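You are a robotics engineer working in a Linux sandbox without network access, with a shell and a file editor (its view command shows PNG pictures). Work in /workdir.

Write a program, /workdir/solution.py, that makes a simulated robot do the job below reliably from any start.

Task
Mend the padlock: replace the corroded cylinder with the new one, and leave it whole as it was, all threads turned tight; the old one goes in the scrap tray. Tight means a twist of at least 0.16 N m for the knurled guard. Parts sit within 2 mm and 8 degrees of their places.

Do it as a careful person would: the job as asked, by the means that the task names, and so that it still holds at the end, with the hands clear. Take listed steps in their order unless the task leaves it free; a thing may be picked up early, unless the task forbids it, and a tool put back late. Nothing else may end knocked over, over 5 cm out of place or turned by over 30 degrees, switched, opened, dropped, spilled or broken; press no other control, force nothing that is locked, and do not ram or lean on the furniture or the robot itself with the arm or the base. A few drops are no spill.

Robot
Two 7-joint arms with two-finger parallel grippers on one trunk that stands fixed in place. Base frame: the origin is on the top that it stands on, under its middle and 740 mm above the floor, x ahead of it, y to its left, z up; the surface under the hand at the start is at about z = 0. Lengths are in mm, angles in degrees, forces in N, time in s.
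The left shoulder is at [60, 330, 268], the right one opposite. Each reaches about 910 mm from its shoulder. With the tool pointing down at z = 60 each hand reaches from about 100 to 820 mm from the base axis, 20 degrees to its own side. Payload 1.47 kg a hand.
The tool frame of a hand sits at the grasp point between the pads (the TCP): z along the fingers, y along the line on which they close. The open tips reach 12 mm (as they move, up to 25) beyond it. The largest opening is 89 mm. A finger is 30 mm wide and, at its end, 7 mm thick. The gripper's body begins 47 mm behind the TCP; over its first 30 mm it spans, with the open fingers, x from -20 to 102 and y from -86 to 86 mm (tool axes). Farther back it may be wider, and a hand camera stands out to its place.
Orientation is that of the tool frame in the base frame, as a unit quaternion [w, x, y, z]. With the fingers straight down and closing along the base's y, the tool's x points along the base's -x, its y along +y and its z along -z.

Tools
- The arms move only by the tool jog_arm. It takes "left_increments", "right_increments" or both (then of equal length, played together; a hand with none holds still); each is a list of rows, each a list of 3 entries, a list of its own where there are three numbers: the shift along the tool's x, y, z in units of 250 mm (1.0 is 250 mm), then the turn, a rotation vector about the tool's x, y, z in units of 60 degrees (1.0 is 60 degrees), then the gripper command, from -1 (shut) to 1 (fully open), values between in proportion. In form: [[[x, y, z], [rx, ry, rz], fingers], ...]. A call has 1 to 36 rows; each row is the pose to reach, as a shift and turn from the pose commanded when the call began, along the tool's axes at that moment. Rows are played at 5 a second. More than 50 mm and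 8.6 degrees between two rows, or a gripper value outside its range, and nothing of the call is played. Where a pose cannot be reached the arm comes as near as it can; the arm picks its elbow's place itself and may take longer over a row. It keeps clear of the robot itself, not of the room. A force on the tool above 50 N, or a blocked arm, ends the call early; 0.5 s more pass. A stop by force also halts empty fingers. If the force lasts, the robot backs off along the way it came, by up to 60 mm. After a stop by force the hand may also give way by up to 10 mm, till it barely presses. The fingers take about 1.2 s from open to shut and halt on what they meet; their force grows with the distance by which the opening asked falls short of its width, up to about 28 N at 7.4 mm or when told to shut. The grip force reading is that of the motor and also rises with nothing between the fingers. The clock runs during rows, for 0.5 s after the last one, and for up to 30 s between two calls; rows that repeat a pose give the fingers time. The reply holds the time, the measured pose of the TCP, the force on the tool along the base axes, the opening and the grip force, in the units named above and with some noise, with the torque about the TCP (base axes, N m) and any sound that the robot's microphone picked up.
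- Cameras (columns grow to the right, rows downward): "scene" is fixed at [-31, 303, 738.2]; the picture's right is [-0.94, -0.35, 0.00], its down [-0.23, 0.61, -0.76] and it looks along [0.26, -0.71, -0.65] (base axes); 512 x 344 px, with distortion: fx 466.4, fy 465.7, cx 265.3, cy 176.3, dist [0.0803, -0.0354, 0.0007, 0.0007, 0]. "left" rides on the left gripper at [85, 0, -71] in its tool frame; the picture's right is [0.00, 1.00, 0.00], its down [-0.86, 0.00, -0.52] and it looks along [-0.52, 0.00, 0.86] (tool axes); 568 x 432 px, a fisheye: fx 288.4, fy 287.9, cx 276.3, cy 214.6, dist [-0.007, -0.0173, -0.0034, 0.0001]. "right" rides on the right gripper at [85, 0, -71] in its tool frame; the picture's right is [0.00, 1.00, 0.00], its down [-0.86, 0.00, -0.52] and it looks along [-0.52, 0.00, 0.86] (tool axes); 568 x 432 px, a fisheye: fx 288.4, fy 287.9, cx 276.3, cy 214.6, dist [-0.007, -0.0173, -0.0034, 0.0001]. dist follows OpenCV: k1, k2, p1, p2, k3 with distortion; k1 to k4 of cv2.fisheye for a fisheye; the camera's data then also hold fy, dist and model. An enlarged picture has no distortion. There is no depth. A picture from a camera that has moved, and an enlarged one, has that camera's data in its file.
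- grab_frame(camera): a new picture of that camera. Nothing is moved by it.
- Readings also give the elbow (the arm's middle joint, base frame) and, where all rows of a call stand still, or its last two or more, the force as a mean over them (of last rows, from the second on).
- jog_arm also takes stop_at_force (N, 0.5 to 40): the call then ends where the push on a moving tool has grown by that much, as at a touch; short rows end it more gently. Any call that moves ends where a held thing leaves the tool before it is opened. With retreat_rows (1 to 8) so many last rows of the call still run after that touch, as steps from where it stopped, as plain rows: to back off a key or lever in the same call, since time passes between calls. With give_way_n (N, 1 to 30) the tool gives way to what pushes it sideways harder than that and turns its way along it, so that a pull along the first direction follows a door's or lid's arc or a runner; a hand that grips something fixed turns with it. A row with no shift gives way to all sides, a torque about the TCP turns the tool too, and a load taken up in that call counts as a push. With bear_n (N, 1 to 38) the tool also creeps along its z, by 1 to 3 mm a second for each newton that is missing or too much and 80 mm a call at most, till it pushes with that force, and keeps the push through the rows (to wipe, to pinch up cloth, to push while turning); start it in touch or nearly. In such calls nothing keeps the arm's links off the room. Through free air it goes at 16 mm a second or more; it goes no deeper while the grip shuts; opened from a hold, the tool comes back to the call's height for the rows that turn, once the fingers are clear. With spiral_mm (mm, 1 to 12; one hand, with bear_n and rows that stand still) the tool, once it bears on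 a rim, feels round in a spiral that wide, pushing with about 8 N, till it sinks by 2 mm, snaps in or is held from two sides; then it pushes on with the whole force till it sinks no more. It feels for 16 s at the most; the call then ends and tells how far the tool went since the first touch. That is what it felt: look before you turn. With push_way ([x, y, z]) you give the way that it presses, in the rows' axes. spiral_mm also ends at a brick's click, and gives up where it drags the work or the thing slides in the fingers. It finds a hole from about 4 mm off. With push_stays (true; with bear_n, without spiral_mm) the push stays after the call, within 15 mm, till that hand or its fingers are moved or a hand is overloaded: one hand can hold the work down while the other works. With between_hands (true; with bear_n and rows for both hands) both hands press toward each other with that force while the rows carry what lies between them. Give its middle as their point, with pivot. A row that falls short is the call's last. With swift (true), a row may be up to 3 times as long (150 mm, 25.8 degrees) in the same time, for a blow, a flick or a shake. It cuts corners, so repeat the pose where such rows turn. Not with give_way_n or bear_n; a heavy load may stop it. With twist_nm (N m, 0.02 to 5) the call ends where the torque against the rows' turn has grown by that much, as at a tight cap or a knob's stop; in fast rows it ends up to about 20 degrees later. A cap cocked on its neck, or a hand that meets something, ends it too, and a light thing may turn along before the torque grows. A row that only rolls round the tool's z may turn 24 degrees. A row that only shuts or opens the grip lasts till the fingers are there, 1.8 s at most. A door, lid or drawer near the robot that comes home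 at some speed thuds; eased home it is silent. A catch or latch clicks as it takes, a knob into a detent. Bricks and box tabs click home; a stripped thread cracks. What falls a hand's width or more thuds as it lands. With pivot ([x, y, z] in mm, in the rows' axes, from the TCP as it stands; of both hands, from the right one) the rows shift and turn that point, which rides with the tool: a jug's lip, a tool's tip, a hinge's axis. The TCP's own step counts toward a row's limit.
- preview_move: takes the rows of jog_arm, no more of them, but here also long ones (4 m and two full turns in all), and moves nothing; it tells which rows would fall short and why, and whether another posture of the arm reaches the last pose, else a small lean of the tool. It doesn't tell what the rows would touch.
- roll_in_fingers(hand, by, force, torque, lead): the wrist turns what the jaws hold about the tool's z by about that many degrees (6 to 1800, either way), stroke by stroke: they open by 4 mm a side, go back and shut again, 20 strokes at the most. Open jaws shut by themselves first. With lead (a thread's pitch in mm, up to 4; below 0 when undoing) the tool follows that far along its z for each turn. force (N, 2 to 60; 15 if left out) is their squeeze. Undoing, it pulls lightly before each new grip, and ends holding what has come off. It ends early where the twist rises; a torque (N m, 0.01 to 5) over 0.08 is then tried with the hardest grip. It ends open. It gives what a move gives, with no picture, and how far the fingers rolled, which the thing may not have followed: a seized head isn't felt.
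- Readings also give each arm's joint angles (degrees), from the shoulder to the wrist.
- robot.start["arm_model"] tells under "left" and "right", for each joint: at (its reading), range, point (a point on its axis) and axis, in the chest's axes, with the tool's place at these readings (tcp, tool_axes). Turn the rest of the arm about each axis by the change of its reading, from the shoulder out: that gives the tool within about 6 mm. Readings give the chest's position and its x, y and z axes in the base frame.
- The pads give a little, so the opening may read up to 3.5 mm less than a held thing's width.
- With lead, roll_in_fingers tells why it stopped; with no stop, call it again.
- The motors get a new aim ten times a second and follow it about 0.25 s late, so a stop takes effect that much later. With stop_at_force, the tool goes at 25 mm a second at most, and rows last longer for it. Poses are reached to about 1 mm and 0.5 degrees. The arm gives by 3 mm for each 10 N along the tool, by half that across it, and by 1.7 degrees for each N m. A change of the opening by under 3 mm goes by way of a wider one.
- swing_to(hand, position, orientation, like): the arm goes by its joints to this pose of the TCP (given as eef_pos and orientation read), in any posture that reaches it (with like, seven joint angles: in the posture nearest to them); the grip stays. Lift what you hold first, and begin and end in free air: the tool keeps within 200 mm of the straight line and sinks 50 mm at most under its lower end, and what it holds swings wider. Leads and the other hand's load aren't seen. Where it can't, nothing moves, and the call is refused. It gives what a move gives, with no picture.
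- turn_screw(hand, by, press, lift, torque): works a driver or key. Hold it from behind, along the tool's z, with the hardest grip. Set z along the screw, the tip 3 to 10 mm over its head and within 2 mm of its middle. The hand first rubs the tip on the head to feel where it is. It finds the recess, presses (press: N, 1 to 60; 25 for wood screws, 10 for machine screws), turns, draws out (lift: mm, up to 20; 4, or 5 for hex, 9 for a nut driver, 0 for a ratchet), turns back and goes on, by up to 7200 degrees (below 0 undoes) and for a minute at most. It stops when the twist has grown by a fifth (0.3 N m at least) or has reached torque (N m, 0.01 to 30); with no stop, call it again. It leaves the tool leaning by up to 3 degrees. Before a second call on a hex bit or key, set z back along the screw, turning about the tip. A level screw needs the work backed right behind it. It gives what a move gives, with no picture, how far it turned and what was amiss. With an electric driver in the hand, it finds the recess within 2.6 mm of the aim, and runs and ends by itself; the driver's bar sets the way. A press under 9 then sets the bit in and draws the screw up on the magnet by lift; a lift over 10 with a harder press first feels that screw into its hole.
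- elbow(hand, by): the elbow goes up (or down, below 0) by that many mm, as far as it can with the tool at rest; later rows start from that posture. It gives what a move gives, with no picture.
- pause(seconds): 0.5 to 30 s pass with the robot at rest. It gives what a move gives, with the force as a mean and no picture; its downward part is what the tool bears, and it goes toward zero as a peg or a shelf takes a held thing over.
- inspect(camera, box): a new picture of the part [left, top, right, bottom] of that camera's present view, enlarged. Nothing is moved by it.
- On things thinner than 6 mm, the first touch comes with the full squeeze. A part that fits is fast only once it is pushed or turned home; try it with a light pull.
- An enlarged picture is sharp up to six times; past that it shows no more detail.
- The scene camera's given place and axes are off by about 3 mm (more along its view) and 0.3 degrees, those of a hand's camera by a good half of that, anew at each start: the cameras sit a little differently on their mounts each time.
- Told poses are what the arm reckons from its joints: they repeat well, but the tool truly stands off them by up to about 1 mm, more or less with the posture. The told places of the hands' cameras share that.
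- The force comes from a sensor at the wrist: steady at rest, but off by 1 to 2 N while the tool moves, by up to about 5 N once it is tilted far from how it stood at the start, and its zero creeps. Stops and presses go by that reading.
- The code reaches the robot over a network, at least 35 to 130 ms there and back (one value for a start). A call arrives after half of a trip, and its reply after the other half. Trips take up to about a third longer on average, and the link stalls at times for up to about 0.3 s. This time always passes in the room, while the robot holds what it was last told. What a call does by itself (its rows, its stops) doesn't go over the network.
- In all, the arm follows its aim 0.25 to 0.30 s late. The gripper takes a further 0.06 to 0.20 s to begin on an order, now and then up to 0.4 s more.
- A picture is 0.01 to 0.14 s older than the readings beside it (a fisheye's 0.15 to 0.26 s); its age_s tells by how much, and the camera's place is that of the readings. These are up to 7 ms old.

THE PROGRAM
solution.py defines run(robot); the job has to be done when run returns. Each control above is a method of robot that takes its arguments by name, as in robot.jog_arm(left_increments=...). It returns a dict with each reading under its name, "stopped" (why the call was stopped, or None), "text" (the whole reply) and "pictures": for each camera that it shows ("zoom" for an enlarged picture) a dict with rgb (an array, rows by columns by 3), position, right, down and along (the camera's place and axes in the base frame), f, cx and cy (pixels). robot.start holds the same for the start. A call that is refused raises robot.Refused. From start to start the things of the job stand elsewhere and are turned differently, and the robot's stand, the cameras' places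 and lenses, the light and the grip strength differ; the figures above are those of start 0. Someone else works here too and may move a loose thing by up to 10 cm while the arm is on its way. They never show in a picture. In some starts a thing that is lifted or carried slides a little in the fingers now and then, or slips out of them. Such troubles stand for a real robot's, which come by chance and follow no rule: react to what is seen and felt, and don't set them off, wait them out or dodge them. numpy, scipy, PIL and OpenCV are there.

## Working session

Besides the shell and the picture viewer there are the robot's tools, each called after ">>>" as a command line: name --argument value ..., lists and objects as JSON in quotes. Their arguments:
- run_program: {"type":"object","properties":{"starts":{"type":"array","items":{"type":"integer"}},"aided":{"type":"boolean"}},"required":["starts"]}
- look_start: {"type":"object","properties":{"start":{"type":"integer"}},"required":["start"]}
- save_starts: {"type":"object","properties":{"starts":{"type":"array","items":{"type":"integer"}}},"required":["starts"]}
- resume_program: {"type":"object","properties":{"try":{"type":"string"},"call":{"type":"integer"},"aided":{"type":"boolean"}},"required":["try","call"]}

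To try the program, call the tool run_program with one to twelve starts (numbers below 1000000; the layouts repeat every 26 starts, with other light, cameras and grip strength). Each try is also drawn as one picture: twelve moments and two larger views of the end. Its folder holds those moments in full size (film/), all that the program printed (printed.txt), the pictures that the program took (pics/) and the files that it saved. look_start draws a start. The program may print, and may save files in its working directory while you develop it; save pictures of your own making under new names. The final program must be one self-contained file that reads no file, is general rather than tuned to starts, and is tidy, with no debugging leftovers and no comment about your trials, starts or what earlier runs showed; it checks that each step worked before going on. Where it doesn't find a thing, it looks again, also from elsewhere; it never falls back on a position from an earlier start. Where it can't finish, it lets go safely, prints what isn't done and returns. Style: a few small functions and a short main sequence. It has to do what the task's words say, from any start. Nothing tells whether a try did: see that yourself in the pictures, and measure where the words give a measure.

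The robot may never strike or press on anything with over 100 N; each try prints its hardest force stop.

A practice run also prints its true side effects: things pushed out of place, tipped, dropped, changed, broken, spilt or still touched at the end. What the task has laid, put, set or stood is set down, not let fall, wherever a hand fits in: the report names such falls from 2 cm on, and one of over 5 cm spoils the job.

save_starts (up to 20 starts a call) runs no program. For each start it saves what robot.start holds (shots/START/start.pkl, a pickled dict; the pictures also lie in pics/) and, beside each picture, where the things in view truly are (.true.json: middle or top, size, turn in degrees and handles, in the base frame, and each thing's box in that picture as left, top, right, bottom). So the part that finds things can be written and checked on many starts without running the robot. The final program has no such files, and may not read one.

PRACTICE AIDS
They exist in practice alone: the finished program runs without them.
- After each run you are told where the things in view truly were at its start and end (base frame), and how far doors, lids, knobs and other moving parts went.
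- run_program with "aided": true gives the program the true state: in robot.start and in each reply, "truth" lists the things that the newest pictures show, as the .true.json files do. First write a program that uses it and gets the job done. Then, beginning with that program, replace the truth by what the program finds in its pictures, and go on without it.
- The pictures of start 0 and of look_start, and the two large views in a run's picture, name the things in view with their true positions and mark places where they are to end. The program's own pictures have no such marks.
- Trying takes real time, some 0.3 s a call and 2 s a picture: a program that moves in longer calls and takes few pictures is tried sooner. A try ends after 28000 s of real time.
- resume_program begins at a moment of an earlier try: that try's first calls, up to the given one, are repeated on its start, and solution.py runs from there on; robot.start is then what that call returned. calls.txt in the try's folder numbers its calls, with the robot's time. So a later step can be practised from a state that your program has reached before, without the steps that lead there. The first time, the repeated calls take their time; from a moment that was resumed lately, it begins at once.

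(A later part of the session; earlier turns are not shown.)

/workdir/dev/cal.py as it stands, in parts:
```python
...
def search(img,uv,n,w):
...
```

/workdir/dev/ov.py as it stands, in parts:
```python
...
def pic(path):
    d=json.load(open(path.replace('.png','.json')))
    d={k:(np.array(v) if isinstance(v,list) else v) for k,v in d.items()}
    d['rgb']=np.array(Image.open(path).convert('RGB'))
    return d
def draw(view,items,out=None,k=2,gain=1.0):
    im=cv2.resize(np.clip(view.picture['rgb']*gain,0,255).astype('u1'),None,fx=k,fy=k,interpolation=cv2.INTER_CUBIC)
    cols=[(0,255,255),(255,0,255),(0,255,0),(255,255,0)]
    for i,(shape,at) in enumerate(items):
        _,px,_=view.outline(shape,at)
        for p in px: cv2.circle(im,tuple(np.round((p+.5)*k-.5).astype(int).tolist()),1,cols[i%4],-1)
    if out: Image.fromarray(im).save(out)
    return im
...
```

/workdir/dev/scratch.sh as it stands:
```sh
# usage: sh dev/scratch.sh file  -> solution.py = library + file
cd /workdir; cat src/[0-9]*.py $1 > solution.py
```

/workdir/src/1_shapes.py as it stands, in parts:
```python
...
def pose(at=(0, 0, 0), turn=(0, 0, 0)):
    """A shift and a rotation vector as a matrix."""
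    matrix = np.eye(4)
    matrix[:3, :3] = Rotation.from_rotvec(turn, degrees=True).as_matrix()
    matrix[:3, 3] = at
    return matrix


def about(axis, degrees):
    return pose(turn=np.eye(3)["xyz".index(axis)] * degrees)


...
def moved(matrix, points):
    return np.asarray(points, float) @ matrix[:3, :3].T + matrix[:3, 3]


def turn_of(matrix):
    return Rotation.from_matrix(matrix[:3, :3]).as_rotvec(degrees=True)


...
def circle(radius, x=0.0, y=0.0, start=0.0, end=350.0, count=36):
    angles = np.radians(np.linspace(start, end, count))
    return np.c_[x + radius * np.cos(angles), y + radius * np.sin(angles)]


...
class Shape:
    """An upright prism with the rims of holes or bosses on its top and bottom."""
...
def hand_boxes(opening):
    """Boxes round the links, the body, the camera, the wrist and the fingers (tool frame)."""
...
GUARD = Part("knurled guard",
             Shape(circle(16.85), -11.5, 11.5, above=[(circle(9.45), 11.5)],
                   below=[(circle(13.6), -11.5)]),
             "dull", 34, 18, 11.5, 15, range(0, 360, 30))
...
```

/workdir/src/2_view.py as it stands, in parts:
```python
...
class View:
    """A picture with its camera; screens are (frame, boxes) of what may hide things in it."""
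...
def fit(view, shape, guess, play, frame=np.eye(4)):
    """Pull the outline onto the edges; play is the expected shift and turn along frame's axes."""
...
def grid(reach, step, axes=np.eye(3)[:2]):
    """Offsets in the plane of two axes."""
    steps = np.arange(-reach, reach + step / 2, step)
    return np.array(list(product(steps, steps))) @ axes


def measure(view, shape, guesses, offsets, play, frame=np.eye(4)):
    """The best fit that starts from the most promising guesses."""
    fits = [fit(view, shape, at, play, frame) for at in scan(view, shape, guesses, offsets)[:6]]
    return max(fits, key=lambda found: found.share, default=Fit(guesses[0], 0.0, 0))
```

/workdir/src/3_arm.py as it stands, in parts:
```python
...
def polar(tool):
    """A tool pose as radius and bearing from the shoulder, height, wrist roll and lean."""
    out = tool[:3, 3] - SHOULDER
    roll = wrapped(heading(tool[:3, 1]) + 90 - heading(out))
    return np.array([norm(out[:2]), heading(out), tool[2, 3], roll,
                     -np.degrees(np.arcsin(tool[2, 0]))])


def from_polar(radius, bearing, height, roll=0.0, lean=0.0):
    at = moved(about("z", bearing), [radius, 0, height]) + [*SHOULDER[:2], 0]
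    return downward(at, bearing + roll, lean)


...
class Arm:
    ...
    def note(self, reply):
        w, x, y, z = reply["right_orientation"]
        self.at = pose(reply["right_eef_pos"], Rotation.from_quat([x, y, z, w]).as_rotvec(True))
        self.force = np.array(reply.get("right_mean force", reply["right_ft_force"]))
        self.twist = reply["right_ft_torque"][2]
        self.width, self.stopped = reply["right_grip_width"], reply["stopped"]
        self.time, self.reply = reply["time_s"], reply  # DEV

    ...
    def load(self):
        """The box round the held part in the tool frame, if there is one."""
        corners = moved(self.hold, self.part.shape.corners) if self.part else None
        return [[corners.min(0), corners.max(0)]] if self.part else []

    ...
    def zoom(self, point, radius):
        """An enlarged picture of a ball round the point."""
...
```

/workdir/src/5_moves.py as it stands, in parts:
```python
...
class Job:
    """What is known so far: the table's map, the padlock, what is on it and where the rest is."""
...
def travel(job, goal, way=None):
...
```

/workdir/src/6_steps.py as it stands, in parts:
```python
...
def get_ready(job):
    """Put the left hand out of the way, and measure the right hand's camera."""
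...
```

```bash
cd /workdir/dev && cat > reg.py <<'E'
from ov import *
import glob,re,pickle
from scipy.spatial.transform import Rotation as Rot
np.set_printoptions(suppress=True,precision=1,linewidth=200)
PARTS={p.name:p for p in (S.COVER,S.GUARD,S.OLD,S.NEW,S.TRAY)}
def campose(p):
    m=np.eye(4); m[:3,0]=-p['down']; m[:3,1]=p['right']; m[:3,2]=p['along']; m[:3,3]=p['position']
    u,_,vt=np.linalg.svd(m[:3,:3]); m[:3,:3]=u@vt
    return m
def poses(line):
    out=[]
    for a,b,v in re.findall(r'\[([^\]]*)\]\[([^\]]*)\](v?)',line):
        m=S.pose(np.array(a.split(),float),np.array(b.split(),float))
        out.append(m@S.about('x',-180) if v else m)
    return out
def zooms(run):
    """(file, line, view, tool) for each zoom of a run"""
    s=int(run.split('start')[1])
    d=pickle.load(open(f'/workdir/shots/{s}/start.pkl','rb'))
    w,x,y,z=d['right_orientation']; t0=S.pose(d['right_eef_pos'],Rot.from_quat([x,y,z,w]).as_rotvec(True))
    mount=S.inv(t0)@campose({k:np.array(v) for k,v in d['pictures']['right'].items() if k in('down','right','along','position')})
    lines=[l for l in open(f'/workdir/runs/{run}/printed.txt') if re.match(r'\d+ (camera|see|hold|body) ',l)]
    fs=sorted(glob.glob(f'/workdir/runs/{run}/pics/*zoom.png'))
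    assert len(fs)==len(lines),(len(fs),len(lines))
    off=np.array(re.search(r'\[([^\]]*)\]',lines[0]).group(1).split(),float)
    for f,l in zip(fs,lines):
        p=pic(f); t=campose(p)@S.inv(mount)
        w=float(l.split()[-1]) if ' hold ' in l else 89
        yield f[-12:-9],l,S.View(p,t[:3,:3]@off,[(t,S.hand_boxes(w)[5:])]),t
def part_of(l): return [p for n,p in PARTS.items() if n in l][0]
if __name__=='__main__':
    import time
    for run in ('016_start3','016_start6','016_start11'):
        for f,l,v,t in zooms(run):
            if ' hold ' not in l: continue
            part=part_of(l); h,ch=poses(l); at=t@h@S.inv(ch)
            guesses=[S.pose(at[:3, 3], tip * t[:3, 1]) @ S.pose(-at[:3, 3]) @ at for tip in range(-24, 25, 4)]
            t0=time.time()
            a=S.measure(v,part.shape,guesses,S.grid(14,.8,t[:3,[0,2]].T),S.HELD,t)
            t1=time.time()
            ray=a.at[:3,3]-v.eye; ray/=S.norm(ray)
            b=max((S.fit(v,part.shape,S.pose(d*ray)@st,S.HELD,t) for st in (at,a.at) for d in (-4,-2,0,2,4)),key=lambda f:f.share)
            c=S.fit(v,part.shape,b.at,S.HELD,t)
            r=lambda m:np.r_[(S.inv(t)@m)[:3,3],S.turn_of(S.inv(t)@m@S.inv(h))]
            print(run[-2:],f,part.name[:5],h[:3,3],l.split()[-2],'|',r(b.at),round(b.share,2),'|',r(c.at),round(c.share,2),round(t1-t0,2),round(time.time()-t1,2))
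E
python3 reg.py
```

```text
t3 040 weath [-0.5  0.1 12.9] 0.75 | [-1.9  1.5 13.5 -0.  -0.3 -0.2] 0.7 | [-1.6  1.9 13.3 -0.1 -0.1 -0.3] 0.71 0.29 0.15
t3 044 weath [ 0.3  0.6 13.7] 0.69 | [-1.9  1.6 13.6  0.1 -0.2 -0.1] 0.69 | [-1.6  1.9 13.3  0.  -0.1 -0.2] 0.64 0.25 0.15
t3 048 weath [ 0.6  0.9 12.5] 0.75 | [-1.   1.9 12.9  0.1 -1.9  0.1] 0.72 | [-0.8  2.  12.8 -0.1 -1.9 -0.1] 0.72 0.24 0.15
t3 153 knurl [ 1.2  0.3 17. ] 0.9 | [-0.3  1.8 17.1  0.2 -0.5 -1.1] 0.86 | [-0.4  1.8 17.2  0.2 -0.5 -1.7] 0.9 0.2 0.13
t3 158 knurl [-0.8  0.9 17. ] 0.83 | [-1.4  1.4 18.6  0.  -5.4  0.6] 0.5 | [-0.5  1.7 17.7  0.1 -4.1  0.7] 0.58 0.2 0.13
t3 161 knurl [-0.2  0.8 16.8] 0.81 | [-0.1  1.8 17.   0.1 -0.1 -0.2] 0.83 | [-0.1  1.8 16.9  0.1 -0.1 -0.6] 0.8 0.19 0.13
t3 200 corro [-0.4  0.2 31.3] 0.8 | [-13.2   0.7  47.2  -0.4   9.6   3.3] 0.53 | [-13.9   0.7  48.5  -0.3   9.7   3.7] 0.51 0.17 0.13
t3 205 corro [-3.2  0.9 33.1] 0.72 | [-14.7   0.6  49.4   0.4   7.1   2.2] 0.58 | [-14.6   0.6  49.3   0.4   7.8   4.3] 0.61 0.17 0.13
t3 208 corro [-1.9  0.7 31.7] 0.82 | [-1.6  1.8 32.  -0.1  0.  -0.2] 0.8 | [-1.6  1.8 31.9  0.  -0.  -0.1] 0.81 0.17 0.12
t3 239 new c [ 3.9  0.9 18.4] 0.55 | [-1.4  0.7 24.3 -0.6  2.3  5.6] 0.49 | [-0.6  1.2 22.9 -1.3  1.1  3.5] 0.41 0.17 0.12
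t3 244 new c [-1.2  0.  24.2] 0.66 | [-4.5  1.7 27.  -0.1  2.5  1. ] 0.71 | [-4.4  1.7 26.9 -0.1  2.4  1.2] 0.7 0.15 0.12
t3 247 new c [-2.1  0.2 24.6] 0.78 | [-5.7  0.2 26.   0.3 -4.6 -2.9] 0.5 | [-5.1  0.3 25.3  0.4 -4.8 -3.6] 0.47 0.17 0.12
t3 271 new c [-0.4  0.3 23.8] 0.79 | [-8.8  1.2 30.6 -1.  18.   4.2] 0.49 | [-8.8  1.2 30.6 -1.  17.8  4.9] 0.42 0.17 0.12
t3 275 new c [ 0.3  0.  23.2] 0.74 | [-1.1  1.9 23.8 -0.   0.4  0.2] 0.78 | [-1.1  1.9 23.9  0.1  0.4  0.2] 0.76 0.16 0.12
t3 277 new c [ 0.   0.1 23.1] 0.75 | [-0.9  1.6 23.6 -0.5 -0.1 -0.7] 0.69 | [-1.2  1.9 23.9  0.1  0.1 -0.2] 0.75 0.17 0.13
t3 351 knurl [-0.6  1.  18.6] 0.81 | [-0.8  1.5 19.3 -0.3 -5.2  0.1] 0.59 | [-0.6  1.7 19.1 -0.4 -5.2 -0.1] 0.62 0.2 0.14
t3 356 knurl [ 0.5  0.1 18.4] 0.79 | [-0.5  1.8 18.4  0.3 -0.  -0.7] 0.84 | [-0.4  1.8 18.4  0.2  0.  -1. ] 0.82 0.19 0.13
t3 359 knurl [ 0.6  0.3 18.2] 0.81 | [-0.3  1.7 18.5 -0.1 -1.9  0.2] 0.74 | [-0.3  1.8 18.5  0.2 -2.   0.1] 0.76 0.2 0.14
t3 481 weath [-0.3  0.4 19. ] 0.7 | [-1.9  1.8 19.2  0.1  1.5  0.1] 0.78 | [-1.8  1.9 19.1 -0.   1.5 -0. ] 0.76 0.24 0.15
t3 485 weath [-1.   0.3 23.4] 0.78 | [-1.5  1.9 23.1  0.1 -2.2 -0.1] 0.8 | [-1.6  2.  23.2 -0.1 -2.3 -0.2] 0.77 0.24 0.15
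t3 487 weath [-0.7  0.2 22.9] 0.76 | [-1.5  1.9 23.1  0.3 -0.1  0.1] 0.8 | [-1.7  2.  23.2  0.1 -0.1 -0.1] 0.77 0.24 0.15
t6 037 weath [-0.5 -0.3 12.7] 0.78 | [-1.5 -1.4 12.7 -0.2 -0.  -0.1] 0.77 | [-1.6 -1.4 12.8 -0.1 -0.  -0. ] 0.79 0.23 0.15
t6 041 weath [-0.3 -0.7 12.4] 0.82 | [-1.2 -1.4 12.7  0.1 -2.1  0.3] 0.79 | [-1.4 -1.5 12.8  0.2 -2.1  0.4] 0.75 0.25 0.16
t6 045 weath [-0.2 -0.9 12.7] 0.8 | [-1.5 -1.4 12.5 -0.1  0.1  0. ] 0.83 | [-1.7 -1.4 12.7 -0.1  0.   0.1] 0.82 0.25 0.16
t6 160 knurl [-0.9  0.5 17.7] 0.88 | [-1.7 -1.2 17.7 -0.3  0.   1. ] 0.94 | [-1.7 -1.2 17.7 -0.2  0.   1.5] 0.93 0.2 0.14
t6 164 knurl [-1.2  0.  18.1] 0.9 | [-1.7 -1.3 17.7 -0.2  0.   0.5] 0.94 | [-1.7 -1.3 17.7 -0.2  0.   0.6] 0.94 0.2 0.13
t6 167 knurl [-1.2  0.2 17.7] 0.87 | [-1.7 -1.3 17.7 -0.3 -0.1  0.5] 0.89 | [-1.6 -1.3 17.6 -0.3 -0.1  0.7] 0.89 0.2 0.13
t6 207 corro [-0.3 -0.3 31.7] 0.78 | [-1.1 -1.2 30.8  0.4 -0.4 -0.5] 0.61 | [-1.6 -1.3 31.6 -0.1  0.  -0.3] 0.77 0.18 0.13
t6 211 corro [-1.1 -0.4 33.4] 0.78 | [-2.7 -1.3 33.9  0.2  0.5  0.4] 0.79 | [-2.3 -1.4 33.5  0.1  0.2  0.4] 0.77 0.17 0.13
t6 215 corro [-0.6 -0.7 32.9] 0.78 | [-2.  -1.3 33.1  0.2  0.1 -1.1] 0.78 | [-1.8 -1.3 32.8  0.  -0.1 -0.1] 0.77 0.17 0.13
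t6 241 new c [-0.2 -1.1 19.7] 0.82 | [-12.3  -2.1  15.6  -0.2  19.6   1.8] 0.67 | [-12.   -2.1  15.3  -0.2  19.3   1.9] 0.65 0.16 0.1
t6 245 new c [-1.  -0.6 20. ] 0.82 | [-1.1 -2.1 20.  -0.6  0.  -0.7] 0.81 | [-1.  -2.2 19.9 -0.7 -0.  -0.8] 0.79 0.16 0.12
t6 248 new c [-0.5 -0.7 19.9] 0.79 | [-1.5 -2.2 20.2 -0.6  2.7 -0.6] 0.75 | [-1.4 -2.2 20.1 -0.7  2.6 -0.5] 0.74 0.16 0.12
t6 277 new c [-1.2 -0.7 24.3] 0.79 | [-3.  -1.3 25.1  0.1  0.5  0.1] 0.78 | [-2.3 -1.3 24.4 -0.2 -0.1 -0.1] 0.82 0.17 0.13
t6 281 new c [-0.9 -0.6 24.2] 0.77 | [-1.8 -1.4 23.8 -0.  -0.2 -0.1] 0.85 | [-2.  -1.4 24.1 -0.1  0.  -0.3] 0.8 0.16 0.13
t6 283 new c [-0.9 -0.5 23.9] 0.83 | [-1.9 -1.3 23.9 -0.2  0.   0. ] 0.89 | [-2.  -1.4 24.  -0.2  0.1 -0.1] 0.86 0.17 0.12
t6 323 knurl [-0.9  0.  19.3] 0.81 | [-1.  -1.2 18.8 -0.2  0.1  0.6] 0.84 | [-1.  -1.2 18.9 -0.1  0.   0.6] 0.84 0.2 0.13
t6 327 knurl [ 0.3  0.  18.8] 0.89 | [-1.  -1.2 18.9 -0.2 -0.1  0.7] 0.93 | [-1.  -1.2 18.9 -0.2 -0.   0.9] 0.93 0.19 0.13
t6 329 knurl [ 0.3  0.  19.1] 0.88 | [-1.  -1.3 18.9 -0.1 -0.   0.7] 0.93 | [-1.  -1.3 18.9 -0.1 -0.   0.8] 0.92 0.19 0.13
t6 456 weath [-0.5 -0.6 12.9] 0.77 | [-1.9 -1.3 13.1  0.1 -0.1  0.1] 0.86 | [-1.9 -1.4 13.   0.1 -0.1  0.2] 0.85 0.23 0.15
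t6 460 weath [-0.4 -0.5 12.9] 0.71 | [-1.5 -1.4 13.1  0.   0.1  0.1] 0.72 | [-1.5 -1.5 13.1  0.1  0.1  0.1] 0.72 0.23 0.15
t6 462 weath [-0.5 -0.3 13.3] 0.82 | [-1.8 -1.4 13.1 -0.1  0.  -0.1] 0.82 | [-1.8 -1.4 13.  -0.1  0.  -0.1] 0.81 0.24 0.15
11 061 weath [ 0.1 -0.3 13.1] 0.82 | [-0.1  1.7 13.6  0.2 -2.3 -0.1] 0.68 | [ 0.3  2.2 13.3  0.1 -2.2 -0.2] 0.66 0.24 0.15
11 065 weath [ 0.3  0.4 17.3] 0.83 | [ 0.2  1.8 17.3  0.3  0.3  0.1] 0.79 | [-0.1  2.1 17.6  0.1  0.2 -0.2] 0.83 0.24 0.15
11 069 weath [ 0.4  0.5 17.3] 0.81 | [-0.1  2.  17.6  0.3  0.1  0. ] 0.81 | [-0.2  2.1 17.7  0.3  0.1  0. ] 0.8 0.25 0.15
11 205 knurl [ 1.7  0.3 19.7] 0.85 | [12.3 -0.1 10.1 -0.   4.6  0.3] 0.45 | [12.1 -0.1 10.3  0.   4.6  0.3] 0.44 0.21 0.15
11 208 knurl [ 2.1  0.8 19.9] 0.87 | [ 1.2  1.9 20.5 -0.1 -1.6  0.3] 0.72 | [ 1.4  2.  20.3  0.2 -1.8  0.3] 0.77 0.19 0.13
11 212 knurl [ 3.4  1.  19.1] 0.72 | [ 1.6  2.  20.   0.7 -2.1  2.1] 0.7 | [ 2.   2.1 19.7  0.4 -1.7  1.8] 0.69 0.18 0.13
11 250 corro [-0.4  0.1 31.9] 0.77 | [-7.4  0.5 40.5  0.7 19.7 -3.2] 0.42 | [-8.1  0.5 41.2  0.9 21.  -4. ] 0.4 0.17 0.13
11 254 corro [-0.4  0.  32.3] 0.79 | [-15.2   0.2  45.    1.5  -8.9   3.2] 0.55 | [-14.3   0.3  44.    1.7  -9.3   3. ] 0.5 0.17 0.13
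11 257 corro [-0.4  0.2 31.4] 0.79 | [-12.5   0.5  40.5   1.4  -8.8   1.5] 0.45 | [-11.8   0.6  40.    1.6  -9.2   2.2] 0.42 0.17 0.13
11 331 new c [-1.7  1.1 21.2] 0.86 | [-2.8  0.2 34.6 -0.9 22.2  7.5] 0.67 | [-0.6  0.5 31.9 -1.1 21.5  8. ] 0.56 0.16 0.12
11 338 new c [ 0.5  0.3 19.8] 0.67 | [-1.1  2.1 22.4  0.2 -0.6 -0.1] 0.88 | [-1.   2.2 22.2  0.3 -0.5 -0.2] 0.88 0.16 0.11
11 341 new c [-1.7  0.3 21.6] 0.9 | [-0.4  1.5 29.8  0.7 18.9  2.6] 0.72 | [-0.6  1.6 29.9  0.8 18.5  2.2] 0.7 0.16 0.12
11 371 new c [-0.3  1.7 19.9] 0.84 | [-1.6  1.8 19.7 -0.1  1.3  4.5] 0.5 | [ 0.6  2.1 17.5  0.1 -0.2  4.8] 0.5 0.15 0.12
11 374 new c [-1.   0.7 20.5] 0.82 | [-1.9  2.9 20.9  0.5 -0.   0.5] 0.84 | [-1.8  3.  20.8  0.5 -0.   0.2] 0.84 0.15 0.11
11 377 new c [-1.4  1.  20.6] 0.81 | [-17.8   0.9  28.7  -0.4 -21.5  -3.4] 0.43 | [-18.7   0.9  29.6  -0.4 -21.2  -3.5] 0.41 0.16 0.12
11 407 new c [ 0.2  0.8 23.2] 0.83 | [-13.9   0.4  39.6  -0.6  11.6  -1.4] 0.49 | [-14.1   0.4  39.8  -0.7  11.4  -1.4] 0.5 0.16 0.12
11 411 new c [ 0.3 -0.1 23.9] 0.63 | [-0.9  1.9 25.9  0.1  0.5  1.2] 0.81 | [-0.4  2.  25.3  0.1  0.1  1.2] 0.82 0.16 0.12
11 413 new c [-0.5 -0.3 24.9] 0.83 | [-13.7   0.4  42.    0.   10.1   3.1] 0.49 | [-13.9   0.4  42.2  -0.   10.3   3.4] 0.48 0.17 0.13
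11 457 knurl [-0.6  1.4 18.9] 0.8 | [-2.5  1.8 20.5 -0.4 -3.8  0. ] 0.58 | [-2.1  2.  20.  -0.2 -1.9  0.1] 0.71 0.2 0.13
11 462 knurl [-2.5 -0.1 19.4] 0.83 | [-2.2  2.  19.8  0.4  0.2 -1.1] 0.94 | [-2.2  2.  19.8  0.4  0.2 -1.3] 0.92 0.19 0.13
11 464 knurl [-2.3 -0.2 19.2] 0.93 | [-2.6  1.8 20.2  0.8 -0.4 -1.3] 0.8 | [-2.1  2.1 19.7  0.5 -0.  -1.1] 0.92 0.21 0.14
11 590 weath [ 0.3  0.3 13.1] 0.79 | [-0.7  2.  13.6  0.3  0.2  0.1] 0.78 | [-0.7  2.2 13.6  0.1  0.2  0. ] 0.79 0.27 0.16
11 594 weath [-0.9 -0.4 12.9] 0.82 | [-0.6  2.1 13.3  0.4  0.2  0.1] 0.84 | [-0.7  2.2 13.4  0.3  0.1  0. ] 0.82 0.26 0.16
11 596 weath [-0.5 -0.3 13.1] 0.81 | [-0.6  1.4 13.4  0.4 -0.   0.3] 0.62 | [-0.4  2.  13.3  0.4 -0.   0.4] 0.75 0.25 0.16
```

```bash
cd /workdir/dev && cat > t8.py <<'E'
from reg import *
for s in (3,6,11):
    d=pickle.load(open(f'/workdir/shots/{s}/start.pkl','rb'))
    w,x,y,z=d['right_orientation']; t0=S.pose(d['right_eef_pos'],Rot.from_quat([x,y,z,w]).as_rotvec(True))
    mount=S.inv(t0)@campose({k:np.array(v) for k,v in d['pictures']['right'].items() if k in('down','right','along','position')})
    print(s,mount[:3,3],S.turn_of(mount), d['pictures']['right']['position'], json.load(open(f'/workdir/runs/016_start{s}/pics/000_right.json'))['position'],d['right_eef_pos'],d['right_orientation'])
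    for f,l,v,t in list(zooms(f'016_start{s}'))[:1]: print(f,t[:3,3],S.turn_of(t@S.about('x',180)),l)
E
python3 t8.py; sed -n 1,12p ../runs/016_start3/calls.txt | cut -c1-250; cat ../runs/016_start3/pics/008_zoom.json; ls ../runs/016_start3
```

```text
3 [ 84.5   0.9 -70.6] [  0.1 -31.2   0. ] [ -16.3 -729.7  385.2] [-16.3, -729.7, 385.2] [68.2, -730.5, 314.6] [0.0, 0.0, 1.0, 0.001]
008 [ 260.7 -328.1  329.9] [-0.2 -0.1  0.3] 7 camera [-1.9 -0.5  0.5] 0.95

6 [ 84.5  -0.7 -70.8] [ -0.  -31.1  -0. ] [ -16.  -731.   479.3] [-16.0, -731.0, 479.3] [68.5, -730.3, 408.5] [0.0, 0.0, 1.0, 0.0]
008 [ 261.  -331.2  330.6] [ 0.3 -0.1  0. ] 7 camera [-2.  -1.7  0.5] 0.98

11 [ 85.1   1.3 -70.8] [  0.2 -31.1   0. ] [ 294.5 -514.6  428. ] [294.5, -514.6, 428.0] [379.7, -515.9, 357.4] [0.001, 0.0, 1.0, 0.0]
008 [ 259.1 -327.8  329.5] [-0.2  0.1  0.2] 8 camera [-0.5  1.2 -0.4] 0.95

1 2.1 s swing_to
2 4.7 s swing_to
3 5.5 s jog_arm
4 5.6 s grab_frame
5 5.7 s preview_move
6 7.2 s jog_arm
7 7.3 s inspect
8 7.5 s preview_move
9 10.5 s jog_arm
10 10.6 s grab_frame
11 10.7 s preview_move
12 13.7 s jog_arm
{"position": [345.1, -328.5, 400.6], "right": [0.0042, -1.0, 0.0017], "down": [-0.8563, -0.0027, 0.5166], "along": [-0.5166, -0.0037, -0.8563], "f": 372.6, "cx": 285.9, "cy": 114.1, "age_s": 0.25}calls.txt
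film
film.png
pics
printed.txt
solution.py
```

```bash
cd /workdir && cat > dev/s1.py <<'E'


def run(robot):
    job = Job(robot)
    get_ready(job)
    arm = job.arm
    np.set_printoptions(suppress=True, precision=2, linewidth=200)
    for args in ((200, 0, 330), (250, 50, 300), (250, -50, 300), (250, 0, 300, 90), (250, 0, 300, -90), (250, 0, 300, 160), (220, 0, 300, 0, 25), (140, 0, 200, 0, 0), (250, 70, 120, 0, 0)):
        travel(job, from_polar(*args))
        before = arm.at
        r = robot.inspect(camera="right", box=[200, 150, 360, 300])
        p = r["pictures"]["zoom"]
        has = "right_eef_pos" in r
        if has:
            arm.note(r)
        cam = np.eye(4); cam[:3, :3] = np.c_[-p["down"], p["right"], p["along"]]; cam[:3, 3] = p["position"]
        m = inv(arm.at) @ cam
        print(args, has, (arm.at - before)[:3, 3], m[:3, 3], turn_of(m), "base err", cam[:3, 3] - moved(arm.at, [85, 0, -71]))
    print(list(r), r["right_orientation"], r["right_eef_pos"])
E
sh dev/scratch.sh dev/s1.py
```

```text
(no output)
```

>>> run_program --starts '[11]'

```text
start 11: the program crashed; ended at 57 s after 38 calls; force stops 0; side effects: none; picture: runs/017_start11/film.png
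truly, at the start (base frame, mm): new cylinder middle [108.0, -243.0, 17.0], turned 16.0 degrees; knurled guard middle [198.0, -260.0, 112.0], turned -90.0 degrees; weather cover middle [198.0, -260.0, 109.0], turned -90.0 degrees; corroded cylinder middle [198.0, -260.0, 103.0], turned -90.0 degrees; scrap top [254.0, -433.0, 4.0], turned -114.0 degrees; leaflet middle [468.0, -286.0, 133.0], turned -78.0 degrees; scrap tray middle [254.0, -433.0, 15.0], turned -114.0 degrees; knurled nut middle [253.0, 105.0, 5.0], turned -90.0 degrees; padlock body middle [198.0, -260.0, 58.0], turned -90.0 degrees; steel collar middle [248.0, 185.0, 4.0], turned -90.0 degrees; leaflet middle [447.0, 300.0, 133.0], turned -90.0 degrees; number dial middle [158.0, 120.0, 4.0], turned 10.0 degrees
truly, at the end (base frame, mm): new cylinder middle [108.0, -243.0, 17.0], turned 16.0 degrees; knurled guard middle [198.0, -260.0, 112.0], turned -90.0 degrees; weather cover middle [198.0, -260.0, 109.0], turned -90.0 degrees; corroded cylinder middle [198.0, -260.0, 103.0], turned -90.0 degrees; scrap top [254.0, -433.0, 4.0], turned -114.0 degrees; padlock body middle [198.0, -260.0, 58.0], turned -90.0 degrees; number dial middle [83.0, 110.0, 4.0], turned 80.0 degrees; number dial middle [158.0, 120.0, 4.0], turned 10.0 degrees; knurled nut middle [253.0, 105.0, 5.0], turned -90.0 degrees; number dial middle [83.0, 185.0, 4.0], turned -40.0 degrees; number dial middle [158.0, 195.0, 4.0], turned 175.0 degrees; steel collar middle [248.0, 185.0, 4.0], turned -90.0 degrees; leaflet middle [468.0, -286.0, 133.0], turned -78.0 degrees; scrap tray middle [254.0, -433.0, 15.0], turned -114.0 degrees; leaflet middle [447.0, 300.0, 133.0], turned -90.0 degrees
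8 camera [-0.7  1.3 -0.5] 0.95
(200, 0, 330) False [0. 0. 0.] [ 85.34  -1.5  -70.62] [ -0.16 -31.2    0.15] base err [ 0.34  1.5  -0.37]
(250, 50, 300) False [0. 0. 0.] [ 85.83  -1.06 -70.85] [ -0.06 -31.25   0.1 ] base err [-0.28  1.32 -0.15]
(250, -50, 300) False [0. 0. 0.] [ 84.12  -1.13 -70.97] [ -0.17 -31.04   0.08] base err [ 0.3   1.39 -0.03]
(250, 0, 300, 90) False [0. 0. 0.] [ 86.4    0.01 -70.69] [ -0.02 -31.34   0.11] base err [ 0.02  1.41 -0.3 ]
(250, 0, 300, -90) False [0. 0. 0.] [ 83.3   -0.17 -70.88] [ -0.07 -30.98   0.03] base err [ 0.16  1.7  -0.12]
(250, 0, 300, 160) False [0. 0. 0.] [ 85.93   1.47 -70.67] [  0.19 -31.18   0.06] base err [-0.36  1.7  -0.33]
(220, 0, 300, 0, 25) False [0. 0. 0.] [ 84.99  -1.51 -70.76] [ -0.08 -31.11   0.12] base err [-0.12  1.51 -0.2 ]
(140, 0, 200, 0, 0) False [0. 0. 0.] [ 84.79  -1.21 -71.01] [ -0.15 -31.16   0.06] base err [-0.2   1.21  0.  ]
(250, 70, 120, 0, 0) False [0. 0. 0.] [ 86.25  -0.52 -70.7 ] [  0.   -31.26   0.02] base err [-0.06  1.35 -0.3 ]
Traceback (most recent call last):
  File "solution.py", line 1205, in run
    print(list(r), r["right_orientation"], r["right_eef_pos"])
                   ~^^^^^^^^^^^^^^^^^^^^^
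KeyError: 'right_orientation'
```

```bash
cd /workdir/dev && cat > t8.py <<'E'
from reg import *
np.set_printoptions(precision=2)
ms=[]
for s in range(26):
    d=pickle.load(open(f'/workdir/shots/{s}/start.pkl','rb'))
    w,x,y,z=d['right_orientation']; t0=S.pose(d['right_eef_pos'],Rot.from_quat([x,y,z,w]).as_rotvec(True))
    p=d['pictures']['right']
    mount=S.inv(t0)@campose({k:np.array(v) for k,v in p.items() if k in('down','right','along','position')})
    ms.append(np.r_[mount[:3,3],S.turn_of(mount),p['f'],p['cx'],p['cy'],d['chest position']])
ms=np.array(ms); print(ms.mean(0),'\n',ms.std(0),'\n',ms.min(0),'\n',ms.max(0))
E
python3 t8.py
```

```text
[ 84.9   -0.15 -70.86   0.   -31.13  -0.01 288.4  276.3  214.6    0.01   0.01 268.02] 
 [0.65 0.97 0.12 0.07 0.04 0.05 0.   0.   0.   0.09 0.09 0.1 ] 
 [ 83.8   -1.6  -71.2   -0.16 -31.19  -0.12 288.4  276.3  214.6   -0.2   -0.2  267.8 ] 
 [ 86.     1.3  -70.6    0.16 -31.01   0.1  288.4  276.3  214.6    0.2    0.2  268.3 ]
```

```bash
cd /workdir/dev && python3 - <<'E'
import re
s=open('reg.py').read()
a=s.index("    mount=S.inv(t0)"); b=s.index("def part_of")
s=s[:a]+'''    M=S.pose((85,0,-71),(0,-31.13,0))
    c0=campose({k:np.array(v) for k,v in d['pictures']['right'].items() if k in('down','right','along','position')})
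    err=c0[:3,3]-(t0@M)[:3,3]
    lines=[l for l in open(f'/workdir/runs/{run}/printed.txt') if re.match(r'\\d+ (camera|see|hold|body) ',l)]
    fs=sorted(glob.glob(f'/workdir/runs/{run}/pics/*zoom.png'))
    assert len(fs)==len(lines),(len(fs),len(lines))
    off=np.array(re.search(r'\\[([^\\]]*)\\]',lines[0]).group(1).split(),float)+err*[1,-1,-1]
    for f,l in zip(fs,lines):
        p=pic(f); p['position']=p['position']-err; t=campose(p)@S.inv(M)
        w=float(l.split()[-1]) if ' hold ' in l else 89
        yield f[-12:-9],l,S.View(p,t[:3,:3]@off,[(t,S.hand_boxes(w)[5:])]),t
'''+s[b:s.index("if __name__")]
open('reg.py','w').write(s)
E
cat > t8.py <<'E'
from reg import *
for run,y in (('016_start3',-360),('016_start6',-360),('016_start11',-260)):
    for f,l,v,t in zooms(run):
        if ' see ' not in l: continue
        part=part_of(l); h,=poses(l)
        if abs(h[0,3]-198)>4 or abs(h[1,3]-y)>4: continue
        v.screens=[(t,S.hand_boxes(min(89,part.width+20))[5:]),(S.pose((198,y,100),(0,0,-90)),[[[-29, -17, -90], [29, 17, -1]],[[-11, -11, -1], [11, 11, 7]]])]
        g=S.pose((198,y,100+part.seat),(0,0,-90)); out=[]
        for pz in (1.5,0.3,0.1):
            a=S.measure(v,part.shape,[g],S.grid(2,1.),[2,2,pz,.3,.3,2]); out+=[a.at[:3,3]-g[:3,3],round(a.share,2)]
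        print(run[-2:],f,part.name[:5],round(S.polar(t)[3]),h[:3,3]-g[:3,3],'|',*out)
E
python3 t8.py
```

```text
t3 022 weath 12 [-0.1 -0.1  0.4] | [-0.1 -0.1  0.3] 0.84 [-0.2 -0.1  0.2] 0.84 [-0.3 -0.1  0.1] 0.83
t3 027 weath 13 [-0.1 -0.3  0.3] | [-0.1 -0.3  0.3] 0.88 [-0.2 -0.3  0.3] 0.86 [-0.3 -0.3  0.1] 0.83
t3 065 knurl 12 [-0.4 -0.2  0.8] | [ 0.  -0.2  1.3] 0.76 [-0.6 -0.2  0.5] 0.76 [-1.  -0.1  0. ] 0.72
t3 070 knurl 53 [ 0.4 -0.2  1.2] | [-0.5 -0.4  0.7] 0.74 [-0.7 -0.6  0.4] 0.69 [-0.8 -0.7  0.1] 0.68
t3 075 knurl -27 [-1.2  0.3  0.6] | [-1.  -0.   0.2] 0.8 [-1.1  0.   0.1] 0.8 [-1.1  0.1  0. ] 0.81
t3 191 corro 12 [ 0.3 -0.2  0.8] | [ 0.2 -0.2  0.8] 0.77 [-0.2 -0.2  0.1] 0.73 [-0.2 -0.2  0. ] 0.72
t3 294 new c 13 [-0.4 -0.5 -0.5] | [-0.6 -0.6 -0.6] 0.89 [-0.2 -0.5 -0. ] 0.85 [-0.2 -0.5 -0. ] 0.85
t3 457 knurl 13 [ 0.4 -0.3  1.1] | [ 0.4 -0.3  1.1] 0.74 [ 0.  -0.3  0.5] 0.75 [-0.2 -0.3  0.1] 0.75
t3 505 weath 12 [-0.1 -0.2 -0.1] | [-0.1 -0.2 -0.1] 0.87 [-0.1 -0.2 -0. ] 0.87 [-0.1 -0.2 -0. ] 0.87
t6 022 weath 11 [0.  0.  0.7] | [-0.  -0.1  0.6] 0.84 [-0.1 -0.1  0.4] 0.82 [-0.3 -0.1  0.1] 0.81
t6 026 weath 12 [0.2 0.3 0.5] | [0.3 0.3 0.6] 0.88 [0.2 0.3 0.5] 0.86 [0.  0.3 0.2] 0.8
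t6 063 knurl 12 [0.4 0.3 1.6] | [0.7 0.3 1.6] 0.72 [0.1 0.3 0.6] 0.72 [-0.3  0.4  0.1] 0.61
t6 067 knurl 52 [0.3 0.4 1.9] | [0.7 0.9 1.9] 0.69 [0.1 0.3 0.8] 0.67 [-0.1  0.1  0.1] 0.52
t6 072 knurl -27 [0.8 0.3 1.3] | [0.1 0.2 0.9] 0.82 [-0.2  0.5  0.3] 0.84 [-0.5  0.6  0. ] 0.76
t6 197 corro 12 [0.2 0.2 1.2] | [0.2 0.2 1.2] 0.79 [-0.4  0.2  0.2] 0.72 [-0.5  0.2  0. ] 0.72
t6 297 new c 13 [-0.1  0.1 -0.1] | [-0.1  0.1 -0.2] 0.85 [0.  0.1 0. ] 0.84 [-0.   0.1  0. ] 0.83
t6 433 knurl 13 [0.7 0.2 1.3] | [0.8 0.2 1.3] 0.74 [0.2 0.2 0.5] 0.74 [-0.1  0.2  0.1] 0.68
t6 478 weath 13 [ 0.  -0.4  0.3] | [ 0.3 -0.4  0.5] 0.88 [ 0.2 -0.4  0.4] 0.85 [ 0.1 -0.4  0.2] 0.76
11 047 weath -27 [0.2 0.  0.3] | [0.  0.  0.1] 0.75 [0.  0.  0.1] 0.75 [-0.  0. -0.] 0.82
11 051 weath -27 [-0.3  0.2  0.2] | [0.  0.2 0.4] 0.84 [-0.   0.2  0.3] 0.84 [-0.1  0.2  0.1] 0.84
11 087 knurl -26 [0.4 0.2 1.9] | [0.4 0.2 1.8] 0.79 [-0.6  0.2  0.6] 0.8 [-1.   0.2  0.1] 0.66
11 091 knurl 13 [1.  1.1 1.9] | [0.1 0.6 1.5] 0.65 [-0.3  0.2  0.6] 0.62 [-0.5 -0.   0.1] 0.57
11 096 knurl -68 [-1.   0.6  0.8] | [-0.4  0.5  0.3] 0.82 [-0.5  0.6  0.1] 0.83 [-0.5  0.6  0. ] 0.82
11 240 corro -27 [0.1 0.2 0.6] | [0.2 0.2 0.6] 0.76 [-0.1  0.2  0.1] 0.74 [-0.2  0.2  0. ] 0.74
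11 430 new c -27 [0.4 0.5 0.7] | [0.4 0.5 0.7] 0.8 [0.1 0.5 0.2] 0.76 [-0.   0.5  0. ] 0.78
11 563 knurl -27 [0.4 0.1 1.4] | [0.6 0.1 1.4] 0.78 [-0.   0.   0.5] 0.78 [-0.3  0.   0.1] 0.74
11 614 weath -27 [-0.6  0.3  0.1] | [-0.6  0.3  0.1] 0.85 [-0.6  0.3  0. ] 0.85 [-0.6  0.3  0. ] 0.84
```

```bash
cd /workdir/dev && cat > t8.py <<'E'
from reg import *
data=[]
for run,y in (('016_start3',-360),('016_start6',-360),('016_start11',-260)):
    for f,l,v,t in zooms(run):
        if ' see knurled' not in l: continue
        h,=poses(l); on=h[2,3]>50
        if float(l.split()[-5])<0.5: print('low',run,f,l[:90]); continue
        v.screens=[(t,S.hand_boxes(54)[5:]),(S.pose((198,y,100),(0,0,-90)),[[[-29, -17, -90], [29, 17, -1]],[[-11, -11, -1], [11, 11, 7]]])]
        h[2,3]=111.5 if on else 11.5
        data.append((v,h,on,t))
ims=[]
for v,h,on,t in data[::3][:6]:
    a=S.measure(v,S.GUARD.shape,[h],S.grid(3,1.),[2,2,.3,.3,.3,2])
    im=draw(v,[(S.GUARD.shape,a.at)],k=1); ims.append(cv2.resize(im,(520,520)))
Image.fromarray(np.vstack([np.hstack(ims[:3]),np.hstack(ims[3:6])])).save('a.png')
for r in (16.7,16.85,17.0,17.15):
  for hr in (9.3,9.45,9.6):
    sh=S.Shape(S.circle(r),-11.5,11.5,above=[(S.circle(hr),11.5)])
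    res=np.array([(lambda a:(a.share,a.at[2,3]-h[2,3],on))(S.measure(v,sh,[h],S.grid(3,1.),[2,2,1.5,.3,.3,2])) for v,h,on,t in data])
    print(r,hr,[(res[res[:,2]==k,0].mean().round(2),res[res[:,2]==k,0].min().round(2),res[res[:,2]==k,1].mean().round(2)) for k in (0,1)])
E
python3 t8.py | sed 's/np.float64//g'
```

```text
low 016_start3 311 403 see knurled guard [ 125.6 -553.5   16.8][74.  61.5 61.4] 0.2 172 flipped 0.17 208

low 016_start3 314 405 see knurled guard [ -66.3 -557.2   16.8][90. -0. -0.] 0.13 172 flipped 0.13 208

low 016_start3 318 408 see knurled guard [ 127.6 -534.5   16.7][79.1 51.1 51.1] 0.28 174 flipped 0.29 210

low 016_start3 321 411 see knurled guard [ -66.5 -473.1   16.8][90. -0. -0.] 0.12 172 flipped 0.1 208

low 016_start3 324 413 see knurled guard [ 189.3 -530.    16.8][ 39.7 102.7 102.6] 0.37 208 flipped 0.27 172

16.7 9.3 [((0.75), (0.7), (0.97)), ((0.76), (0.65), (2.1))]
16.7 9.45 [((0.72), (0.64), (0.53)), ((0.76), (0.65), (1.96))]
16.7 9.6 [((0.71), (0.64), (0.35)), ((0.73), (0.64), (1.88))]
16.85 9.3 [((0.72), (0.58), (0.0)), ((0.75), (0.66), (1.3))]
16.85 9.45 [((0.75), (0.72), (-0.45)), ((0.76), (0.64), (1.23))]
16.85 9.6 [((0.72), (0.67), (-1.13)), ((0.75), (0.65), (1.04))]
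17.0 9.3 [((0.71), (0.56), (-0.43)), ((0.72), (0.59), (0.32))]
17.0 9.45 [((0.69), (0.59), (-0.53)), ((0.76), (0.64), (0.31))]
17.0 9.6 [((0.71), (0.61), (-0.96)), ((0.76), (0.62), (0.2))]
17.15 9.3 [((0.69), (0.54), (-1.71)), ((0.7), (0.62), (-0.72))]
17.15 9.45 [((0.7), (0.57), (-1.8)), ((0.75), (0.61), (-0.68))]
17.15 9.6 [((0.68), (0.56), (-1.99)), ((0.76), (0.61), (-0.75))]
```

View /workdir/dev/a.png

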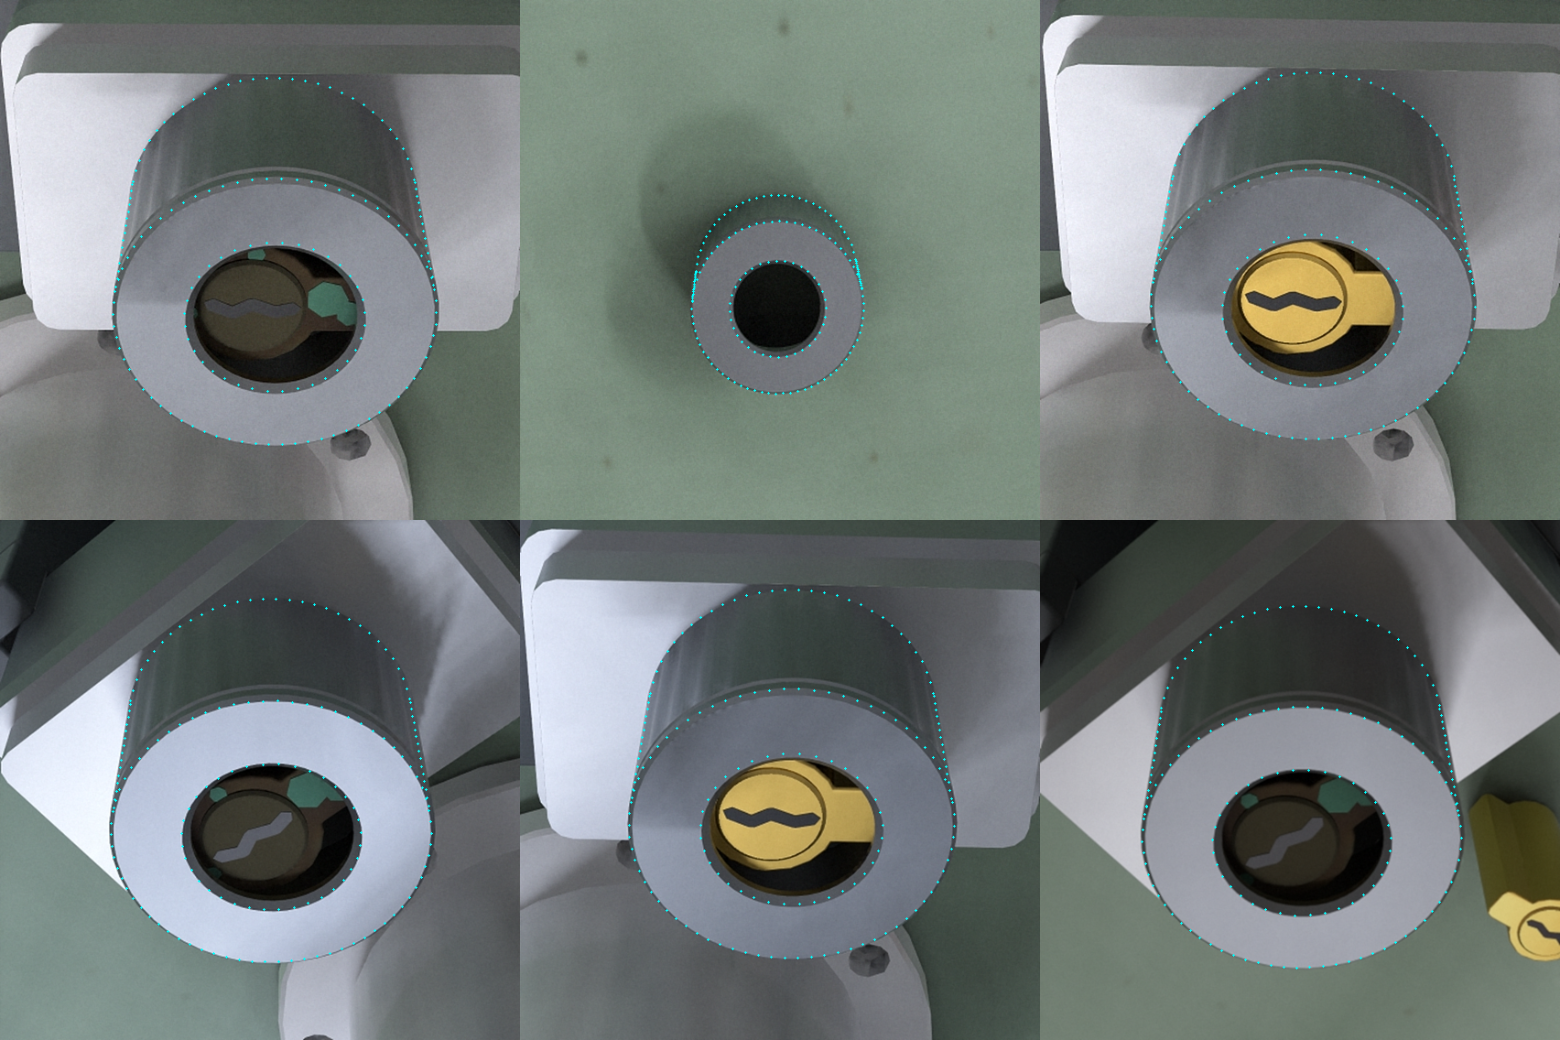

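```bash
cd /workdir && grep -E "^(38[0-9]|39[0-9]|4[0-4][0-9]) " runs/016_start3/printed.txt | cut -c1-140 | head -14; grep "set down knurled" runs/016_start3/printed.txt
```

```text
380 pressed new cylinder -0.38 [ 0.4 -0.1  0.4]
384 see new cylinder [ 197.6 -360.5  102.5][  0.1   0.1 -91.3] 0.82 90 flipped 0.93 54
400 see knurled guard [  34.9 -561.7   10.6][-0.1  0.1 11.9] 0.55 170 flipped 0.37 204
403 see knurled guard [ 125.6 -553.5   16.8][74.  61.5 61.4] 0.2 172 flipped 0.17 208
405 see knurled guard [ -66.3 -557.2   16.8][90. -0. -0.] 0.13 172 flipped 0.13 208
408 see knurled guard [ 127.6 -534.5   16.7][79.1 51.1 51.1] 0.28 174 flipped 0.29 210
411 see knurled guard [ -66.5 -473.1   16.8][90. -0. -0.] 0.12 172 flipped 0.1 208
413 see knurled guard [ 189.3 -530.    16.8][ 39.7 102.7 102.6] 0.37 208 flipped 0.27 172
434 see knurled guard [  34.8 -562.    10.6][-0.1  0.  14.2] 0.64 168 flipped 0.37 204
435 option 0.0 [  34.8 -562.    28.5][  -0.1   -0.2 -135.8]v [233.3 -96.2  28.5 -39.6  -0.1] 156.87 True
439 see knurled guard [  35.4 -562.    12.3][-0.  -0.   6.3] 0.76 170 flipped 0.6 206
445 grasp knurled guard [  35.3 -562.    30.4][  -0.1    0.  -128.7]v 33.6 33.57 [ 0.1 -0.3  0.2]
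446 hold knurled guard [-0.6  1.  18.6][  -1.1    0.5 -150.5]v change [-0.1  1.1 -0.5][-0.6  0.8  0.6] 0.81 33.6
233 set down knurled guard [  35.3 -562.4   12.7][  0.3  -0.3 174.5] True 1.14
```

```bash
cd /workdir && python3 - <<'E'
import pickle,numpy as np
np.set_printoptions(suppress=True,precision=0,linewidth=200)
for s in range(26):
    d=pickle.load(open(f'shots/{s}/start.pkl','rb'))
    print(s,np.array(d['left_eef_pos']),np.array(d['right_eef_pos']),np.array(d['right_joint angles']),np.array(d['pictures']['scene']['position']))
print([k for k in d])
E
```

```text
0 [315. -56. 382.] [ 366. -510.  310.] [-58. -27.  22. 127.  10.  78. 140.] [-31. 303. 738.]
1 [319. -28. 398.] [  68. -730.  335.] [-87. -15.  -1. 115.  -0.  80.  92.] [-368.  589.  834.]
2 [318. -42. 380.] [  68. -730.  330.] [-88. -15.  -1. 116.  -0.  79.  92.] [-115.  -41.  786.]
3 [391. -10. 401.] [  68. -730.  315.] [-88. -15.  -1. 118.  -0.  77.  91.] [-397.  647.  717.]
4 [462. -28. 343.] [ 384. -536.  408.] [-60. -18.  22. 104.   6.  93. 141.] [-87. 139. 903.]
5 [462. -10. 336.] [  68. -731.  307.] [-80. -15.  -8. 120.  -2.  76.  93.] [-97. 376. 651.]
6 [389. -41. 315.] [  68. -730.  408.] [-85. -13.  -3. 101.  -1.  92.  92.] [  -34. -1192.   579.]
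7 [462. -24. 312.] [  68. -730.  328.] [-88. -15.  -1. 116.  -0.  79.  91.] [-189.  392.  516.]
8 [317. -46. 406.] [ 187. -710.  404.] [-72. -13.   0. 102.   0.  91. 108.] [ -282. -1180.  1042.]
9 [388. -51. 305.] [  68. -731.  316.] [-88. -15.  -1. 118.  -0.  77.  92.] [-88. 354. 647.]
10 [384. -76. 327.] [ 388. -481.  359.] [-60. -26.  27. 117.  11.  86. 144.] [   5. -893.  748.]
11 [390. -38. 330.] [ 380. -516.  357.] [-58. -23.  22. 116.   8.  85. 142.] [-747.  436.  527.]
12 [386. -62. 304.] [  68. -730.  409.] [-85. -13.  -3. 101.  -1.  92.  92.] [-24. 315. 658.]
13 [386. -69. 328.] [ 400. -506.  376.] [-66. -21.  30. 110.  10.  88. 142.] [-240.  240.  736.]
14 [462. -18. 304.] [  68. -730.  384.] [-87. -14.  -2. 106.  -0.  88.  92.] [ -502. -1066.  1053.]
15 [387. -62. 323.] [  68. -731.  310.] [-88. -15.  -1. 119.  -0.  76.  91.] [-113.  -44.  789.]
16 [463. -14. 347.] [  68. -730.  359.] [-79. -15.  -8. 111.  -2.  84.  93.] [ -509. -1215.   919.]
17 [463.  -5. 349.] [  68. -731.  340.] [-88. -15.  -1. 114.  -0.  81.  91.] [-459.  648.  688.]
18 [384. -72. 362.] [  68. -730.  404.] [-86. -13.  -2. 102.  -0.  91.  92.] [-269. -878.  882.]
19 [318. -40. 412.] [ 281. -421.  315.] [-54. -52.  20. 140.  15.  90. 138.] [-196.  362.  713.]
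20 [318. -41. 385.] [  68. -731.  361.] [-86. -15.  -3. 110.  -1.  84.  92.] [-189.  338.  560.]
21 [462. -23. 358.] [  68. -731.  364.] [-85. -15.  -3. 110.  -1.  85.  92.] [ -229. -1138.   520.]
22 [388. -48. 337.] [  68. -730.  391.] [-87. -14.  -1. 105.  -0.  89.  92.] [ -457. -1212.   939.]
23 [463. -10. 372.] [  69. -730.  321.] [-80. -16.  -8. 118.  -2.  78.  93.] [-436.  506.  942.]
24 [463.  -9. 312.] [  69. -730.  400.] [-86. -13.  -2. 103.  -0.  91.  92.] [-265. -802.  880.]
25 [319. -25. 412.] [  68. -730.  306.] [-88. -15.  -1. 120.  -0.  75.  91.] [-300. -926.  774.]
['stopped', 'text', 'time_s', 'left_eef_pos', 'left_orientation', 'left_ft_force', 'left_ft_torque', 'left_grip_width', 'left_grasp_force', 'left_joint angles', 'left_elbow', 'right_eef_pos', 'right_orientation', 'right_ft_force', 'right_ft_torque', 'right_grip_width', 'right_grasp_force', 'right_joint angles', 'right_elbow', 'chest position', 'chest axes', 'pictures', 'arm_model']
```

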